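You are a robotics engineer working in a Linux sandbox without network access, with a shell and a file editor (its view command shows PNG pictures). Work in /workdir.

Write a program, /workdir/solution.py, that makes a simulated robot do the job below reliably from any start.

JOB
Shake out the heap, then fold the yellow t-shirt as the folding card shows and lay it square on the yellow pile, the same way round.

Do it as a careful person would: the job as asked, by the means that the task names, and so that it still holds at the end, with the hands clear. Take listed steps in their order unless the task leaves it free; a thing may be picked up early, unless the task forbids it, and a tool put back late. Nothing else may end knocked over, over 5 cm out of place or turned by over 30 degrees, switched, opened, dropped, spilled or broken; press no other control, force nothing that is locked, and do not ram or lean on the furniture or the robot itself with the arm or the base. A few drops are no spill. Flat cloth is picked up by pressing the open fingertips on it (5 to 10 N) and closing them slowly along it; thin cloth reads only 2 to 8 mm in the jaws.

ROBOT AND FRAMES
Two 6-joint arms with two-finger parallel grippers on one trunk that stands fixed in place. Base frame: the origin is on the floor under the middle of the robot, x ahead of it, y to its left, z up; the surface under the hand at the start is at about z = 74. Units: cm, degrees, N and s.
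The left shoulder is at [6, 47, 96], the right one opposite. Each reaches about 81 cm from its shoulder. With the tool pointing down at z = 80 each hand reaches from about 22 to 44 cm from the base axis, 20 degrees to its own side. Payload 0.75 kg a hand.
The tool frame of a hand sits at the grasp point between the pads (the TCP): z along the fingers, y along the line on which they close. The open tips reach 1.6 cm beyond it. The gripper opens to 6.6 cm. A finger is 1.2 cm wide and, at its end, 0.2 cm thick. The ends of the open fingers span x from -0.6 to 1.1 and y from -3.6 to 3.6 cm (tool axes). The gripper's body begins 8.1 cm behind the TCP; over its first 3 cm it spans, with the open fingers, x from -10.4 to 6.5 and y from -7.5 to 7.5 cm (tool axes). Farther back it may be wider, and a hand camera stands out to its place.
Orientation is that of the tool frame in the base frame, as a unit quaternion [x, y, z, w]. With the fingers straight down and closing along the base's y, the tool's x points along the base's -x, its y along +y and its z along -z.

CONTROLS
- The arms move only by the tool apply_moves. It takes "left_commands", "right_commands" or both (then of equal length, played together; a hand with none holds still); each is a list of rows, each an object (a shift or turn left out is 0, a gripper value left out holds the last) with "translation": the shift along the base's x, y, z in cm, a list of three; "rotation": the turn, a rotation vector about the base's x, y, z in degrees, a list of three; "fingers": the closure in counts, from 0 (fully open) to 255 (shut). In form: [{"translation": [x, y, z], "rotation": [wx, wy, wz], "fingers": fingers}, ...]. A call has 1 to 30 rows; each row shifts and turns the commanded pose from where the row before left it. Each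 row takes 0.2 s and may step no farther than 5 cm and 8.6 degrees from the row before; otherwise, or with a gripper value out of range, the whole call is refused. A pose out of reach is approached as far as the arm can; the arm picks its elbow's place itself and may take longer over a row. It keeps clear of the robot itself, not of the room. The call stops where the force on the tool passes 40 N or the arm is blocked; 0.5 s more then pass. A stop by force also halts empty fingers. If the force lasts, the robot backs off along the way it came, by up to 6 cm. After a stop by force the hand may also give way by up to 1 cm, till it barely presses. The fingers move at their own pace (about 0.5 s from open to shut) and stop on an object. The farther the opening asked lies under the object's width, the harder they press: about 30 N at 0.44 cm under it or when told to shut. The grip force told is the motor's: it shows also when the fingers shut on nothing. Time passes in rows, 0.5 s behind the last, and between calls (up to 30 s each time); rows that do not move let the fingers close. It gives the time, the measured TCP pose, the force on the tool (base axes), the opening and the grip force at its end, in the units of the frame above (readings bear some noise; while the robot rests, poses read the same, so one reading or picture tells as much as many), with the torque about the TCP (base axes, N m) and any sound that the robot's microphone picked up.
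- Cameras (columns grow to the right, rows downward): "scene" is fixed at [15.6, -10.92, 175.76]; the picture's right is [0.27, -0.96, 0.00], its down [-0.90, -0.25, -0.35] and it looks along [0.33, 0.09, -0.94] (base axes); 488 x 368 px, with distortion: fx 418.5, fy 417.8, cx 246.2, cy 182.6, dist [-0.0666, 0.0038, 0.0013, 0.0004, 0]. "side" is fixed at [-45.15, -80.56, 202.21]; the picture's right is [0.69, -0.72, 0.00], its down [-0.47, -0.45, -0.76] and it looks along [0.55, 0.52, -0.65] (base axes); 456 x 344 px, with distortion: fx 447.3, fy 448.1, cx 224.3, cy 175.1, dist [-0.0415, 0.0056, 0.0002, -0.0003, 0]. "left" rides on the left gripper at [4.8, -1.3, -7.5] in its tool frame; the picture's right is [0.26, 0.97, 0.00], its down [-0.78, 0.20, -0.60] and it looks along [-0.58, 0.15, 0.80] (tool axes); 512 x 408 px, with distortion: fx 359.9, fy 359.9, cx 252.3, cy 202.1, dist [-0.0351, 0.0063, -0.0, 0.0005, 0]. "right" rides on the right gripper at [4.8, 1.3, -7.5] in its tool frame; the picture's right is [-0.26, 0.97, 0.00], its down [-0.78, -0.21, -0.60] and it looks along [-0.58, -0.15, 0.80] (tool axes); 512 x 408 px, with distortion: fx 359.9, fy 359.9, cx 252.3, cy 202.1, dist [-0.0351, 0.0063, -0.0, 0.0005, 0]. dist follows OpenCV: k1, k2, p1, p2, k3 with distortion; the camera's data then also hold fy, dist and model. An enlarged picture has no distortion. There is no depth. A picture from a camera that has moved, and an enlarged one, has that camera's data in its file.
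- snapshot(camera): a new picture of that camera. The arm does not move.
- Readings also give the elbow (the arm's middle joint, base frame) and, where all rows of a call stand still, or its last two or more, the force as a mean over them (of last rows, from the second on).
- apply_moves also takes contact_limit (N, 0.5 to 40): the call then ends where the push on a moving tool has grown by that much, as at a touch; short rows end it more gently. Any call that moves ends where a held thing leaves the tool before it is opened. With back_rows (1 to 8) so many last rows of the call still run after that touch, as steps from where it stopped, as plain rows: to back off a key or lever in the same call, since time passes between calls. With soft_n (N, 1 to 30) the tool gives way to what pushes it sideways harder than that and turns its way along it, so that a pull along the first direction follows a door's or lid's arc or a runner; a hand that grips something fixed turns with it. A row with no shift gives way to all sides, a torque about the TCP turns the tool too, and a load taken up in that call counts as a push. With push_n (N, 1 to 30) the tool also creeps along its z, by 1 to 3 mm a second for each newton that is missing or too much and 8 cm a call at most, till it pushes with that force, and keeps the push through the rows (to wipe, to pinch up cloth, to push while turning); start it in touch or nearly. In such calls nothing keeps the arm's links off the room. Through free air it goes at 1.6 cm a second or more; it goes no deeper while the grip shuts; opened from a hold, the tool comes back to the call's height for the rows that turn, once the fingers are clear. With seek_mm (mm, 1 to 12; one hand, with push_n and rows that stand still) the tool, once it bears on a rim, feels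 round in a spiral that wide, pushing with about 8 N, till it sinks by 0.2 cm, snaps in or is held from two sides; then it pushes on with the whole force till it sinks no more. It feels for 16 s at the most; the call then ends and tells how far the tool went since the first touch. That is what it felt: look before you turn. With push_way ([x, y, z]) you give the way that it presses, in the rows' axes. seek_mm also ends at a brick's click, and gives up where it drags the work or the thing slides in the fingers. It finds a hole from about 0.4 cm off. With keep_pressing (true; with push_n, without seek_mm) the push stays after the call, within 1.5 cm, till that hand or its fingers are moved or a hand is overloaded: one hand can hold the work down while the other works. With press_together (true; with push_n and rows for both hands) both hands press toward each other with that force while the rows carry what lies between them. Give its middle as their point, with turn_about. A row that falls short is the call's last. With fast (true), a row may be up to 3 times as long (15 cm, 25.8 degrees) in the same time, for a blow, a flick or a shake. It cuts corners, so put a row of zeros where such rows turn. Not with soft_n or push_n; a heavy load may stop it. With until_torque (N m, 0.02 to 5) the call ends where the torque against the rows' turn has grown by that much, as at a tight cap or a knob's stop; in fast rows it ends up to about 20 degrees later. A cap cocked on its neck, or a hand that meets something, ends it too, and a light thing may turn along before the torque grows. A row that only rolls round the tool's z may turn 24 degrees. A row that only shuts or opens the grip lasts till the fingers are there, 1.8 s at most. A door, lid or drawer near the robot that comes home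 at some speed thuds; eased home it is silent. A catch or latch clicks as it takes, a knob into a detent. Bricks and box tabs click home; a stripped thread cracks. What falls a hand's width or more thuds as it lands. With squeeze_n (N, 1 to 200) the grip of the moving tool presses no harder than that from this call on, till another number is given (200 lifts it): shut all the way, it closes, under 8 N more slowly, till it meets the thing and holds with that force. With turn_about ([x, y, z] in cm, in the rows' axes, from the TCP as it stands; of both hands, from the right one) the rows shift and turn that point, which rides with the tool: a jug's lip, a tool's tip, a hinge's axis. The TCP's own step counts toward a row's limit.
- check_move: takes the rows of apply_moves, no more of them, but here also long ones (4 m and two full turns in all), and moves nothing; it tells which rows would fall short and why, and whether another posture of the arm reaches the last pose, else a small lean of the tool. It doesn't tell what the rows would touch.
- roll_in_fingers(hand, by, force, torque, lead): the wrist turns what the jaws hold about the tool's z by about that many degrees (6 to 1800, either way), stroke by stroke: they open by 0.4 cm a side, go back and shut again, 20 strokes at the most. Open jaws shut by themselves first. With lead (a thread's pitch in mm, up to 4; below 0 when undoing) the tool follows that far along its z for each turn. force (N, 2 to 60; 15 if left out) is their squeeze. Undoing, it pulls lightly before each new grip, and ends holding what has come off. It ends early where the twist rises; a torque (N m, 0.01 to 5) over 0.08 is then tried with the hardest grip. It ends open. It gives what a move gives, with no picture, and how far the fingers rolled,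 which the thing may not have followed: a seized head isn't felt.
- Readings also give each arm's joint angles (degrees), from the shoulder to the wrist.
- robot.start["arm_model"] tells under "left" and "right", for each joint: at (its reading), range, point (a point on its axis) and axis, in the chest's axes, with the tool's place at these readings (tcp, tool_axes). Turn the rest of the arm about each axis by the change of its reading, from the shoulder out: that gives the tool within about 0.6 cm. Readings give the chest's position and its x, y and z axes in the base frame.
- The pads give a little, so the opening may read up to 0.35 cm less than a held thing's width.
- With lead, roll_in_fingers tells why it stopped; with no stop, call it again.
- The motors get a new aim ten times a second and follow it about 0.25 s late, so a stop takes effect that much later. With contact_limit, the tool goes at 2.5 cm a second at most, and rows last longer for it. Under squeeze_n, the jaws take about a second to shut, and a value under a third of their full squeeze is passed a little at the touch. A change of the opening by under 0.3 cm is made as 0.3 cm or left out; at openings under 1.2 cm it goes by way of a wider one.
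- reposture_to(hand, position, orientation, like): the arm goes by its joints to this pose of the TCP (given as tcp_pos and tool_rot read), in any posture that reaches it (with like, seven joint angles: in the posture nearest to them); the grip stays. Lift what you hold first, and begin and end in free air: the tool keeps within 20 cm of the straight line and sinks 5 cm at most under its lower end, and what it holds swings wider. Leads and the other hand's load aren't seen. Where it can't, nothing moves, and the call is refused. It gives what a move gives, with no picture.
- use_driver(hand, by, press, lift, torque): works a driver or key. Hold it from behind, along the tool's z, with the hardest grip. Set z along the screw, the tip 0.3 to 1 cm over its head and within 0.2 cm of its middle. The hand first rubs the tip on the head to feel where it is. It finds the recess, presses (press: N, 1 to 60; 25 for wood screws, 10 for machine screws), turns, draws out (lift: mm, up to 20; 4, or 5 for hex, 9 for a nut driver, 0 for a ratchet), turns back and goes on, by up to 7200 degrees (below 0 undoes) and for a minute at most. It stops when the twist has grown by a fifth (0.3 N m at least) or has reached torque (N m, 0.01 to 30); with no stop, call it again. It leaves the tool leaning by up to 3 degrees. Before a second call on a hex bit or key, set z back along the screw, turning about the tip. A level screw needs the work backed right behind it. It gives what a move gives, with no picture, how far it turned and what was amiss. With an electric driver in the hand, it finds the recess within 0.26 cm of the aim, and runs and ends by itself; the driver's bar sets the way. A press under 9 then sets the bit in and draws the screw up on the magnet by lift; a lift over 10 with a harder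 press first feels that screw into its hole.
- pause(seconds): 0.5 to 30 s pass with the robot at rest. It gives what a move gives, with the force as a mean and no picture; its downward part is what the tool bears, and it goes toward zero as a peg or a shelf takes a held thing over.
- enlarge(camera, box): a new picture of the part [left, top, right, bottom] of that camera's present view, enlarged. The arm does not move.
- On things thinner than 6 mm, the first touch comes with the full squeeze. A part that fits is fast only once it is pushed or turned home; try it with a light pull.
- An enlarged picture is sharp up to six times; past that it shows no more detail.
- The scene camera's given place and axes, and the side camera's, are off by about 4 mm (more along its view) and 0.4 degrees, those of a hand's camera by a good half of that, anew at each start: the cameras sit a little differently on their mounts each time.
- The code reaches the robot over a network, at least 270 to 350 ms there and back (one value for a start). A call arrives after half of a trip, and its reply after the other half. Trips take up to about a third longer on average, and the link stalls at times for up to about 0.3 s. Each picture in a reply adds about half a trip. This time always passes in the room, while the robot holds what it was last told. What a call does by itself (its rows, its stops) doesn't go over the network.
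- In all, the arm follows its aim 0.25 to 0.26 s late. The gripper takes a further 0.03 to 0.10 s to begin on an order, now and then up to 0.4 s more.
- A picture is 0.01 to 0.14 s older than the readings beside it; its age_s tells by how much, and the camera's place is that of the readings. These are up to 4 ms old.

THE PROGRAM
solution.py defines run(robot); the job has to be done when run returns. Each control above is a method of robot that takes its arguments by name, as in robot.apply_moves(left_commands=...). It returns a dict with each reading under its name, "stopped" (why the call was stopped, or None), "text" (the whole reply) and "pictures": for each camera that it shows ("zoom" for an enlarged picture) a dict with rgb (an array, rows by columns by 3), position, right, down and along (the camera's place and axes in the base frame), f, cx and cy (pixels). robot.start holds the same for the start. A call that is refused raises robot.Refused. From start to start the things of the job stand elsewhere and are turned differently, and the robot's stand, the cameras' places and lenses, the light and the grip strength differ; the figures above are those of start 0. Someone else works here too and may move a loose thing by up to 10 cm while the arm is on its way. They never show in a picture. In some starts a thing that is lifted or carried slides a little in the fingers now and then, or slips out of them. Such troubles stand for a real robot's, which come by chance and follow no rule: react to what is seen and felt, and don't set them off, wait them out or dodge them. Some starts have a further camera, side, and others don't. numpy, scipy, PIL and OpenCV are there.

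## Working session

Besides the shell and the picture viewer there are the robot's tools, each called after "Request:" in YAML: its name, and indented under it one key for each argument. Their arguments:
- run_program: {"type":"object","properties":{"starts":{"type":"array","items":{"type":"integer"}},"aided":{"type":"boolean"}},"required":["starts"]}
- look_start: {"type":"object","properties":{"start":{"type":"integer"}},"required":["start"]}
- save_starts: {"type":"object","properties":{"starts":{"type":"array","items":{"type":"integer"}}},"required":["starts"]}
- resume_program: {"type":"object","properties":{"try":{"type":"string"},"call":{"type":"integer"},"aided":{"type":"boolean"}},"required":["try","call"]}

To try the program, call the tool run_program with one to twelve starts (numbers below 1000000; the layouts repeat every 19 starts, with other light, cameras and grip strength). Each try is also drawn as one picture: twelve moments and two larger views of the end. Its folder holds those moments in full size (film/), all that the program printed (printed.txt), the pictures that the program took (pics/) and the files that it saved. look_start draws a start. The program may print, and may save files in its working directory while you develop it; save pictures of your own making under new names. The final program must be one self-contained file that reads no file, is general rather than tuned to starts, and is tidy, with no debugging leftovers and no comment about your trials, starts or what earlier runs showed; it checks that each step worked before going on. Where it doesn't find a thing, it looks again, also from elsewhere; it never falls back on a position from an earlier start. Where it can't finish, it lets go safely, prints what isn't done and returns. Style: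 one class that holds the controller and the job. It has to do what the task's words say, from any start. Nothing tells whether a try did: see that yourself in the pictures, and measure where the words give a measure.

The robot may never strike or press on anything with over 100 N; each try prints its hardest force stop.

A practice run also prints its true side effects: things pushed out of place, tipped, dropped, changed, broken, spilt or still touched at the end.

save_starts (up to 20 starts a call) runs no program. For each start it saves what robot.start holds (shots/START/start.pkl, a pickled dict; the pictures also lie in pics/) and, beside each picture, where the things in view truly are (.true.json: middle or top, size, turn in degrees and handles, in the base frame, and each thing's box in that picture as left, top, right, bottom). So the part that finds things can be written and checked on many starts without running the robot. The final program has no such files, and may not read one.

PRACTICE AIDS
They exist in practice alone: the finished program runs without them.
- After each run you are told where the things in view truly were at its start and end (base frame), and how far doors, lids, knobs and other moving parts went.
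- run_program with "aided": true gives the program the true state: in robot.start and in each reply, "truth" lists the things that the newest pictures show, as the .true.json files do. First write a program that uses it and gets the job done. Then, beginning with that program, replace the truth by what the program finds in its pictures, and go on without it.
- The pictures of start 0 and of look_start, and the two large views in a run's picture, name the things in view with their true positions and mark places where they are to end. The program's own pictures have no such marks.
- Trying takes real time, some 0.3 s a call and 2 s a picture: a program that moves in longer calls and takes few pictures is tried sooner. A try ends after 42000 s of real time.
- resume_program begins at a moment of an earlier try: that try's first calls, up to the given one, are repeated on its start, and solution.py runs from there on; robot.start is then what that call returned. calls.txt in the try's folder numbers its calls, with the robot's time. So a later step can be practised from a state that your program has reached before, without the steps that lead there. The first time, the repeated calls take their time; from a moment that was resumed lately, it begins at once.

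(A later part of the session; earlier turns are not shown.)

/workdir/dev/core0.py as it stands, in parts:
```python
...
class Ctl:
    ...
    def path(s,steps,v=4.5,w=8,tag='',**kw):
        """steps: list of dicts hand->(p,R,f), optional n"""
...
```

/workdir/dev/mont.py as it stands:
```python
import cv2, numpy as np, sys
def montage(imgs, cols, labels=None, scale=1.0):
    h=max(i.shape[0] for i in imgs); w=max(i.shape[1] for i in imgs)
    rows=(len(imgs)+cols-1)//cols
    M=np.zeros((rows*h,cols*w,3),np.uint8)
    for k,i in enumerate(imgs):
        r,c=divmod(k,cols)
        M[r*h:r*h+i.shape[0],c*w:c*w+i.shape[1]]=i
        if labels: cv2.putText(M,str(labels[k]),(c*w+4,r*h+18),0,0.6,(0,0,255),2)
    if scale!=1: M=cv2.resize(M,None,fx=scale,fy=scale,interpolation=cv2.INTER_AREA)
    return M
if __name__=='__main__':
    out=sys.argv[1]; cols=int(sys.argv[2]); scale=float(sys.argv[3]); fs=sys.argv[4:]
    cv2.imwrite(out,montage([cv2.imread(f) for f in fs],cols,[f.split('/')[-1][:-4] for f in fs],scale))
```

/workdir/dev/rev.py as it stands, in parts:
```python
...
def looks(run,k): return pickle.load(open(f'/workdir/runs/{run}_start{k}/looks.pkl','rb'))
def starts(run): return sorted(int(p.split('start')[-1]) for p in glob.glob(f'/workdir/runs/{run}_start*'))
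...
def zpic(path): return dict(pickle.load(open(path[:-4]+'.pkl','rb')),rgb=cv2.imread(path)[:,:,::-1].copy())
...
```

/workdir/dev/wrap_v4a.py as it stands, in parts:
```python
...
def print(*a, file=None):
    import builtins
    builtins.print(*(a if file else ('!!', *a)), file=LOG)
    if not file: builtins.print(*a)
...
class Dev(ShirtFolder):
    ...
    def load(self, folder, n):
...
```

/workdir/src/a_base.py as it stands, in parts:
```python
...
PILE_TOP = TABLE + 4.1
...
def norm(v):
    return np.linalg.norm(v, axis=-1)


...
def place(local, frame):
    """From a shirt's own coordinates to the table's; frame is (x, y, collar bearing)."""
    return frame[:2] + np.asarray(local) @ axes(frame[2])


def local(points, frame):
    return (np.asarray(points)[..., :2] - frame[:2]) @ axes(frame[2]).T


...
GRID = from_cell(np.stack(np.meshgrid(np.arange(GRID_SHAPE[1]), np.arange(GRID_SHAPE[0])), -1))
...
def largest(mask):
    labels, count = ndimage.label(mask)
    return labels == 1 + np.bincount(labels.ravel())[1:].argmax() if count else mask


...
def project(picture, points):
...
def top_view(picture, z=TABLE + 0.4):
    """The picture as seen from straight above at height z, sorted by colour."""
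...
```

```bash
cd /workdir; cat tmp/so.py; cat tmp/sl.py; ls -t tmp/*.py | head -12; python tmp/sl.py 043,046 | cut -c1-250
```

```text
"""Stack close-ups, turned square to the pile: python tmp/so.py RUN,RUN [z]"""
import sys; sys.path.insert(0,'/workdir/dev')
from rev import *
ims=[];lab=[]; z=float(sys.argv[2]) if len(sys.argv)>2 else 79.6; px=int(os.environ.get('PX',11))
U,V=np.meshgrid(np.arange(16,-16,-1/px),np.arange(17,-17,-1/px))
def warp(p,pile,z):
    P=place(np.dstack([U,V]),pile); uv=project(p,np.dstack([P,np.full(U.shape,z)])).astype(np.float32)
    return cv2.remap(p['rgb'],uv[...,0],uv[...,1],cv2.INTER_CUBIC)[:,:,::-1].copy()
c=lambda q:np.round((np.array([16,17])-np.asarray(q,float))*px).astype(np.int32)
for run in sys.argv[1].split(','):
  for k in starts(run):
    LL=looks(run,k)
    for f in sorted(glob.glob(f'/workdir/runs/{run}_start{k}/z_stack*_scene.png')):
        n=int(re.search(r'stack(\d+)',f).group(1)); prev=[L for L in LL if L['call']<n and not L['name'].endswith('_stack')][-1]; L=[L for L in LL if L['call']>n][0]
        if L['T']['centre'][2]<78: continue
        pile=prev['pile']; o=warp(zpic(f),pile,z)
        cv2.polylines(o,[c(np.array([(1,1),(1,-1),(-1,-1),(-1,1)])*(10.4,12.2))],True,(0,255,0),1)
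        for q in local(np.array(L['T']['corners']),pile): cv2.circle(o,tuple(c(q).tolist()),3,(0,0,255),1)
        if not ims:
            r=warp(pic(run,k,prev),pile,77.6); cv2.polylines(r,[c(np.array([(1,1),(1,-1),(-1,-1),(-1,1)])*(10.4,12.2))],True,(0,255,0),1); ims.append(r); lab.append('pile')
        ims.append(o); lab.append(f"{run} {k} top {L['T']['top_z']}")
cv2.imwrite('/workdir/tmp/a.png',montage(ims,int(os.environ.get('COLS',5)),lab,1)); print(len(ims))
import sys; sys.path.insert(0,'/workdir/dev')
from rev import *
import ast
r=lambda v:np.round(v,1).tolist()
for run in sys.argv[1].split(','):
  for k in starts(run):
    log=open(f'runs/{run}_start{k}/log.txt').read(); LL=looks(run,k)
    for m in re.finditer(r'== stack call (\d+)',log):
        b=log[m.end():].split('\n==')[0]; call=int(m.group(1))
        h=re.search(r"at hang (\{.*?\})",b); l=re.search(r"at laid (\{.*?\})",b)
        if not l: continue
        prev=[L for L in LL if L['call']<=call][-1]; L=[L for L in LL if L['call']>call and L['name'].endswith('stack')]
        if not L: continue
        L=[x for x in L if x['call']<call+40][-1]; P=prev['pile']; T=L['T']
        if T['centre'][2]<78: continue
        c=local(np.array(T['corners']),P); c=c[np.argsort(c[:,1])]; fold=c[:2][np.argsort(c[:2,0])]; col=c[2:][np.argsort(c[2:,0])]
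        H=ast.literal_eval(h.group(1)); Q=ast.literal_eval(l.group(1)); e=re.findall(r'ends (\[.*?\]) sides (\[.*?\])',b)[-1]
        pr=re.search(r'print (\S+) (\[.*?\])',b)
        print(run,k,'pile',r(P),'| fold u',r(fold[:,0]),'v',r(fold[:,1]),'| col u',r(col[:,0]),'v',r(col[:,1]),'| mid',r(local(T['centre'],P)),'neck',r(local(T['neck'],P)),T['neck'][2],'top',T['top_z'])
        print('        hang',H['left'][:2],H['right'][:2],'dz',r(H['left'][2]-H['right'][2]),'laid',Q['left'][:2],Q['right'][:2],'dz',r(Q['left'][2]-Q['right'][2]),e, pr and pr.groups())
tmp/l8.py
tmp/l7.py
tmp/l6.py
tmp/l5.py
tmp/nl.py
tmp/sun6.py
tmp/sun5.py
tmp/sun4.py
tmp/sun3.py
tmp/sun2.py
tmp/sun1.py
tmp/cp3.py
043 57 pile [40.6, 21.2, 3.5] | fold u [-13.0, 7.2] v [-8.7, -10.6] | col u [-10.4, 8.2] v [12.4, 9.8] | mid [-1.2, -0.8] neck [-1.4, 7.9] 82.4 top 83.7
        hang [7.7, -12.5] [-9.1, -11.8] dz 2.0 laid [7.5, 5.3] [-8.8, 4.8] dz -0.2 ('[-11.4, 12.4]', '[-8.8, 10.9]') ('26.0', '[-0.7, -3.5]')
043 58 pile [35.9, 24.2, 3.0] | fold u [-11.3, 8.7] v [-9.0, -11.0] | col u [-10.5, 8.2] v [12.8, 11.9] | mid [-0.8, -0.2] neck [-0.8, 9.9] 78.7 top 82.9
        hang [8.5, -12.9] [-9.5, -12.5] dz 1.5 laid [8.5, 5.2] [-9.4, 4.5] dz 0.0 ('[-10.1, 13.5]', '[-7.1, 12.6]') ('25.9', '[0.5, -2.7]')
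043 62 pile [38.1, 23.4, -2.5] | fold u [-11.4, 9.8] v [-10.8, -11.2] | col u [-8.3, 9.8] v [11.3, 8.7] | mid [-0.4, -1.5] neck [-0.3, 9.5] 78.8 top 82.6
        hang [8.1, -13.5] [-8.3, -13.4] dz 2.1 laid [8.2, 5.4] [-8.1, 5.0] dz -0.3 ('[-11.7, 13.0]', '[-9.5, 10.3]') ('28.4', '[0.3, -3.0]')
043 64 pile [39.1, 21.6, -3.0] | fold u [-10.1, 10.0] v [-10.0, -11.9] | col u [-10.5, 9.6] v [12.1, 10.1] | mid [-0.0, -1.0] neck [0.0, 10.0] 79.0 top 83.0
        hang [8.1, -12.5] [-9.5, -12.3] dz 2.0 laid [8.3, 5.2] [-9.6, 5.1] dz 0.0 ('[-11.8, 12.4]', '[-8.4, 12.1]') ('26.4', '[0.9, -4.1]')
043 72 pile [39.7, 21.6, 2.0] | fold u [-12.8, 8.0] v [-10.5, -13.0] | col u [-9.1, 9.0] v [11.1, 9.0] | mid [-0.9, -2.1] neck [0.1, 8.2] 80.5 top 82.7
        hang [7.8, -12.3] [-9.5, -12.9] dz 1.8 laid [7.9, 5.5] [-9.2, 5.1] dz -0.1 ('[-11.2, 13.5]', '[-8.4, 12.0]') ('28.8', '[-0.6, -4.2]')
046 59 pile [37.0, 23.8, 6.5] | fold u [-8.9, 11.0] v [-9.3, -9.7] | col u [-9.8, 8.7] v [11.2, 11.1] | mid [0.1, -0.6] neck [-2.6, 7.1] 81.3 top 83.5
        hang [9.1, -11.7] [-9.3, -11.6] dz 1.6 laid [9.0, 5.0] [-9.0, 5.0] dz -0.3 ('[-11.2, 13.0]', '[-10.6, 10.0]') ('27.2', '[0.8, -2.6]')
046 66 pile [40.1, 21.4, 3.0] | fold u [-7.0, 12.5] v [-9.8, -10.6] | col u [-7.4, 11.4] v [9.8, 9.5] | mid [1.9, -1.7] neck [-0.7, 7.7] 81.3 top 83.2
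        hang [8.1, -12.7] [-9.7, -12.2] dz 1.7 laid [8.2, 5.2] [-9.6, 4.9] dz -0.1 ('[-11.5, 12.3]', '[-8.3, 12.5]') ('24.3', '[2.8, -3.3]')
046 73 pile [45.0, 19.7, -1.5] | fold u [-11.6, 8.4] v [-9.6, -12.6] | col u [-9.0, 9.9] v [11.0, 9.9] | mid [-0.7, -1.5] neck [-0.1, 9.1] 79.7 top 82.7
        hang [7.8, -11.7] [-9.1, -12.2] dz 1.9 laid [7.6, 5.4] [-8.7, 5.2] dz -0.6 ('[-10.4, 13.4]', '[-7.7, 11.8]') ('27.0', '[-0.0, -4.2]')
046 74 pile [37.8, 24.1, 0.5] | fold u [-8.0, 13.1] v [-10.9, -10.6] | col u [-9.1, 10.7] v [10.3, 9.3] | mid [1.4, -0.9] neck [-0.1, 10.2] 78.4 top 82.3
        hang [8.6, -12.7] [-9.0, -13.0] dz 1.4 laid [8.7, 6.4] [-8.4, 5.8] dz -0.1 ('[-12.3, 12.9]', '[-9.8, 10.3]') ('27.2', '[1.6, -1.8]')
046 75 pile [42.7, 21.3, -2.0] | fold u [-10.4, 10.1] v [-10.0, -11.8] | col u [-9.5, 11.5] v [12.5, 9.1] | mid [0.4, -1.5] neck [0.1, 8.2] 79.6 top 82.4
        hang [8.9, -12.4] [-10.1, -11.6] dz 2.0 laid [8.9, 4.8] [-10.1, 4.6] dz 0.0 ('[-11.1, 12.2]', '[-8.6, 12.3]') ('29.3', '[1.1, -3.3]')
046 79 pile [40.6, 21.8, 5.5] | fold u [-12.3, 4.4] v [-9.2, -12.3] | col u [-7.6, 8.3] v [13.4, 12.6] | mid [-1.6, -1.9] neck [-9.3, 1.4] 79.5 top 83.5
        hang [8.5, -13.5] [-8.3, -13.3] dz 1.5 laid [8.2, 5.5] [-7.8, 5.1] dz 0.0 ('[-11.2, 13.4]', '[-9.2, 10.5]') None
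046 86 pile [41.5, 19.0, 4.5] | fold u [-8.4, 11.3] v [-10.2, -11.0] | col u [-12.2, 8.2] v [10.5, 11.0] | mid [-0.2, -0.9] neck [-1.2, 10.3] 78.9 top 83.2
        hang [8.8, -12.4] [-9.7, -12.1] dz 1.4 laid [8.6, 4.9] [-9.6, 5.0] dz -0.1 ('[-11.5, 11.8]', '[-8.9, 12.3]') ('26.2', '[1.7, -2.7]')
```

```bash
cd /workdir; cat > tmp/ld.py <<'E'
import sys; sys.path.insert(0,'/workdir/dev')
from rev import *
px=9; U,V=np.meshgrid(np.arange(17,-17,-1/px),np.arange(15,-17,-1/px))
def warp(p,pile,z):
    P=place(np.dstack([U,V]),pile); uv=project(p,np.dstack([P,np.full(U.shape,z)])).astype(np.float32)
    return cv2.remap(p['rgb'],uv[...,0],uv[...,1],cv2.INTER_CUBIC)[:,:,::-1].copy()
c=lambda q:np.round((np.array([17,15])-np.asarray(q,float))*px).astype(np.int32)
ims=[];lab=[]
for run in sys.argv[1].split(','):
  for k in starts(run):
    LL=looks(run,k)
    for f in sorted(glob.glob(f'/workdir/runs/{run}_start{k}/z_laid*_scene.png')):
        n=int(re.search(r'laid(\d+)',f).group(1)); prev=[L for L in LL if L['call']<n and not L['name'].endswith('_stack')][-1]; L=[L for L in LL if L['call']>n]
        if not L: continue
        L=L[0]; P=prev['pile']; p=zpic(f); z=PILE_TOP+2.5
        own=local(GRID[largest(top_view(p,z).purple&(norm(GRID-P[:2])<15))],P)
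        cc=local(np.array(L['T']['corners']),P); cc=cc[np.argsort(cc[:,1])]
        tp=[t for t in prev['truth'] if 'yellow' in t['name'] and t['name']!='yellow t-shirt']
        print(run,k,'area',len(own)//25,'print',np.round(own.mean(0),1) if len(own) else None,'fold',np.round(cc[:2].mean(0),1),'collar',np.round(cc[2:].mean(0),1))
        o=warp(p,P,z); cv2.polylines(o,[c(np.array([(1,1),(1,-1),(-1,-1),(-1,1)])*(10.4,12.2))],True,(0,255,0),1); ims.append(o); lab.append(f'{run} {k}')
print(tp)
cv2.imwrite('/workdir/tmp/a.png',montage(ims,6,lab,1))
E
python tmp/ld.py 043,046
```

```text
043 57 area 25 print [-0.6 -3.5] fold [-2.9 -9.7] collar [-1.1 11.1]
043 58 area 26 print [ 0.4 -2.7] fold [ -1.3 -10. ] collar [-1.1 12.4]
043 62 area 28 print [ 0.2 -3. ] fold [ -0.8 -11. ] collar [ 0.8 10. ]
043 64 area 28 print [ 0.9 -3.9] fold [ -0.1 -11. ] collar [-0.5 11.1]
043 72 area 28 print [-0.7 -3.9] fold [ -2.4 -11.8] collar [-0. 10.]
046 59 area 21 print [ 1.2 -2.5] fold [ 1.1 -9.5] collar [-0.5 11.1]
046 66 area 24 print [ 2.3 -3.2] fold [  2.8 -10.2] collar [2.  9.7]
046 73 area 28 print [-0. -4.] fold [ -1.6 -11.1] collar [ 0.5 10.4]
046 74 area 25 print [ 1.5 -1.6] fold [  2.5 -10.7] collar [0.8 9.8]
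046 75 area 29 print [ 1.  -3.2] fold [ -0.1 -10.9] collar [ 1.  10.8]
046 79 area 0 print None fold [ -4.  -10.8] collar [ 0.3 13. ]
046 86 area 25 print [ 1.6 -2.9] fold [  1.4 -10.6] collar [-2.  10.8]
[]
```

View /workdir/tmp/a.png

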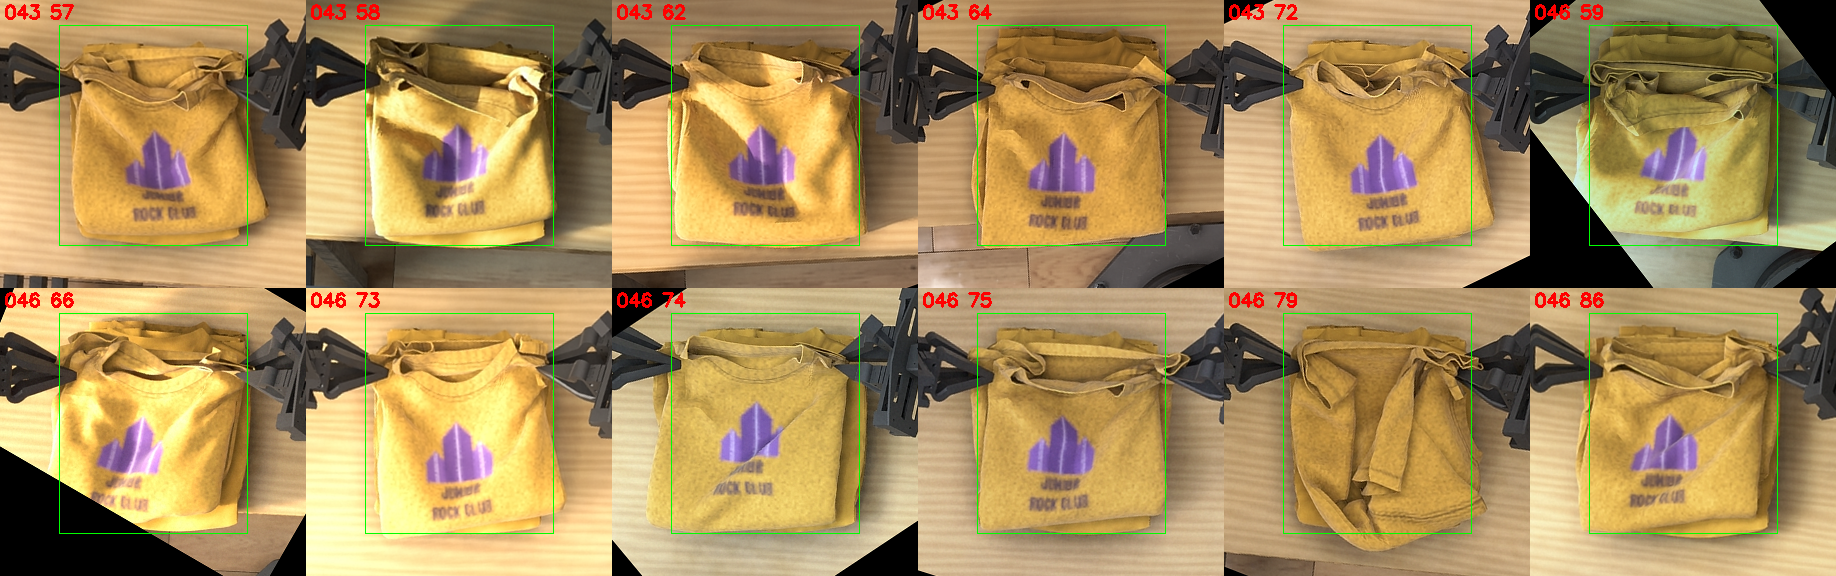

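```bash
cd /workdir; python - <<'E'
import json,glob
for f in sorted(glob.glob('shots/0/pics/*scene*.true.json'))[:1]:
    for t in json.load(open(f)): print({k:v for k,v in t.items() if k!='box'})
E
grep TRUTH runs/046_start74/log.txt | sed -n '1p;3p;5p' | cut -c1-900
```

```text
  TRUTH [{'name': 'yellow t-shirt', 'centre': [36.9, 25.5, 79.5], 'corners': [[27.0, 16.0, 79.3], [48.2, 15.1, 79.3], [47.0, 34.9, 79.2], [27.1, 37.1, 78.4]], 'top_z': 82.3, 'own_corners': [[45.7, 29.1, 80.0], [48.3, 19.2, 78.8], [38.3, 26.5, 78.6], [38.2, 21.1, 79.8]], 'lies_open': 0.27, 'neck': [48.0, 24.1, 78.4]}]
  TRUTH [{'name': 'yellow t-shirt', 'centre': [37.0, 25.6, 79.4], 'corners': [[27.0, 16.0, 79.5], [48.3, 15.1, 79.3], [47.0, 35.0, 79.0], [27.2, 37.1, 78.2]], 'top_z': 81.8, 'own_corners': [[46.1, 29.0, 80.2], [48.3, 19.2, 78.7], [38.3, 26.5, 78.6], [38.3, 21.2, 79.8]], 'lies_open': 0.27, 'neck': [48.4, 24.2, 78.3]}]
  TRUTH [{'name': 'yellow t-shirt', 'centre': [36.3, 37.1, 79.4], 'corners': [[26.4, 27.4, 79.5], [47.7, 26.7, 79.3], [46.2, 46.6, 79.0], [26.4, 48.5, 78.1]], 'top_z': 81.8, 'own_corners': [[45.3, 40.6, 80.2], [47.7, 30.8, 78.7], [37.6, 38.0, 78.6], [37.7, 32.7, 79.8]], 'lies_open': 0.27, 'neck': [47.7, 35.8, 78.3]}, {'name': 'folded yellow t-shirt', 'centre': [37.3, 35.0, 77.1], 'size': [21.5, 24.4, 2.1], 'yaw': -88.0, 'tilt': 0, 'foot_top_z': [76.1, 78.1]}, {'name': 'folded yellow t-shirt', 'centre': [38.2, 34.7, 75.0], 'size': [21.5, 24.4, 2.1], 'yaw': -91.0, 'tilt': 0, 'foot_top_z': [73.8, 76.2]}]Traceback (most recent call last):
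  File "<stdin>", line 3, in <module>
AttributeError: 'str' object has no attribute 'items'
```

```bash
cd /workdir; for f in runs/04[36]_start*/log.txt; do echo $(echo $f | cut -c6-16) $(grep "  ends" $f | cut -c8- | uniq | tr '\n' '|'); done | grep sides; PX=7 COLS=3 python dev/rev.py 046 'v(19|20|21)' 84
```

```text
043_start57 [-11.3, 12.4] sides [-8.8, 10.9]|[-11.4, 12.4] sides [-8.8, 10.9]|
043_start58 [-10.1, 13.5] sides [-7.1, 12.5]|[-10.1, 13.5] sides [-7.1, 12.6]|
043_start62 [-11.8, 13.0] sides [-9.5, 10.3]|[-11.7, 13.0] sides [-9.5, 10.3]|
043_start63 [-12.2, 12.5] sides [-9.3, 10.5]|[-12.4, 12.3] sides [-9.3, 10.5]|
043_start64 [-11.4, 12.4] sides [-8.3, 12.1]|[-11.8, 12.4] sides [-8.4, 12.1]|
043_start67 [-13.1, 11.5] sides [-9.1, 12.2]|[-13.0, 11.5] sides [-9.1, 12.2]|
043_start72 [-11.2, 13.5] sides [-8.4, 12.0]|
046_start59 [-11.1, 13.0] sides [-10.6, 10.0]|[-11.2, 13.0] sides [-10.6, 10.0]|
046_start66 [-11.7, 12.3] sides [-8.3, 12.7]|[-11.5, 12.3] sides [-8.3, 12.5]|
046_start73 [-10.5, 13.4] sides [-7.7, 11.8]|[-10.4, 13.4] sides [-7.7, 11.8]|
046_start74 [-12.3, 12.9] sides [-9.8, 10.3]|
046_start75 [-11.0, 12.2] sides [-8.6, 12.3]|[-11.1, 12.2] sides [-8.6, 12.3]|
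046_start79 [-10.9, 13.4] sides [-9.2, 10.5]|[-11.2, 13.4] sides [-9.2, 10.5]|
046_start84 [-10.9, 12.4] sides [-8.1, 12.0]|[-9.7, 12.4] sides [-8.1, 11.9]|
046_start86 [-11.7, 11.8] sides [-8.9, 12.3]|[-11.5, 11.8] sides [-8.9, 12.3]|
046_start90 [-11.9, 12.2] sides [-8.1, 11.6]|
3
```

View /workdir/tmp/a.png

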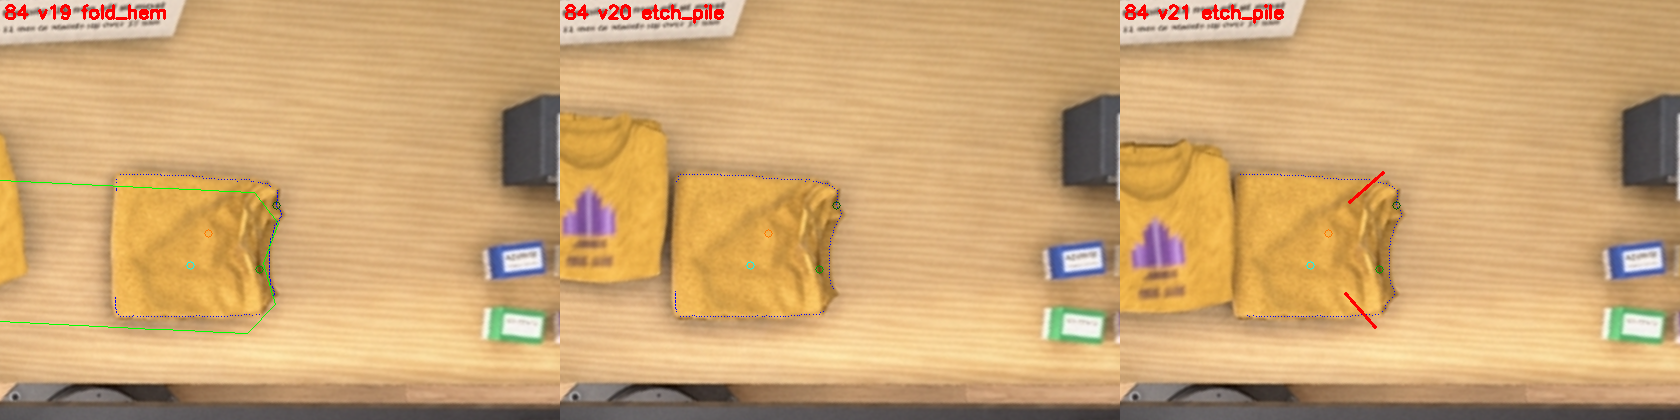

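```bash
cd /workdir; cat tmp/en.py; python tmp/en.py 046
```

```text
import sys; sys.path.insert(0,'/workdir/dev')
from rev import *
ims=[];lab=[]
for run in sys.argv[1].split(','):
  for cam in('scene','side'):
    for k in starts(run):
      for f in sorted(glob.glob(f'runs/{run}_start{k}/z_end*_{cam}.png')):
        im=cv2.imread(f); s=340/max(im.shape[:2]); ims.append(cv2.resize(im,None,fx=s,fy=s,interpolation=cv2.INTER_AREA)); lab.append(f'{run} {k}')
cv2.imwrite('tmp/a.png',montage(ims,int(os.environ.get('COLS',5)),lab,1))
```

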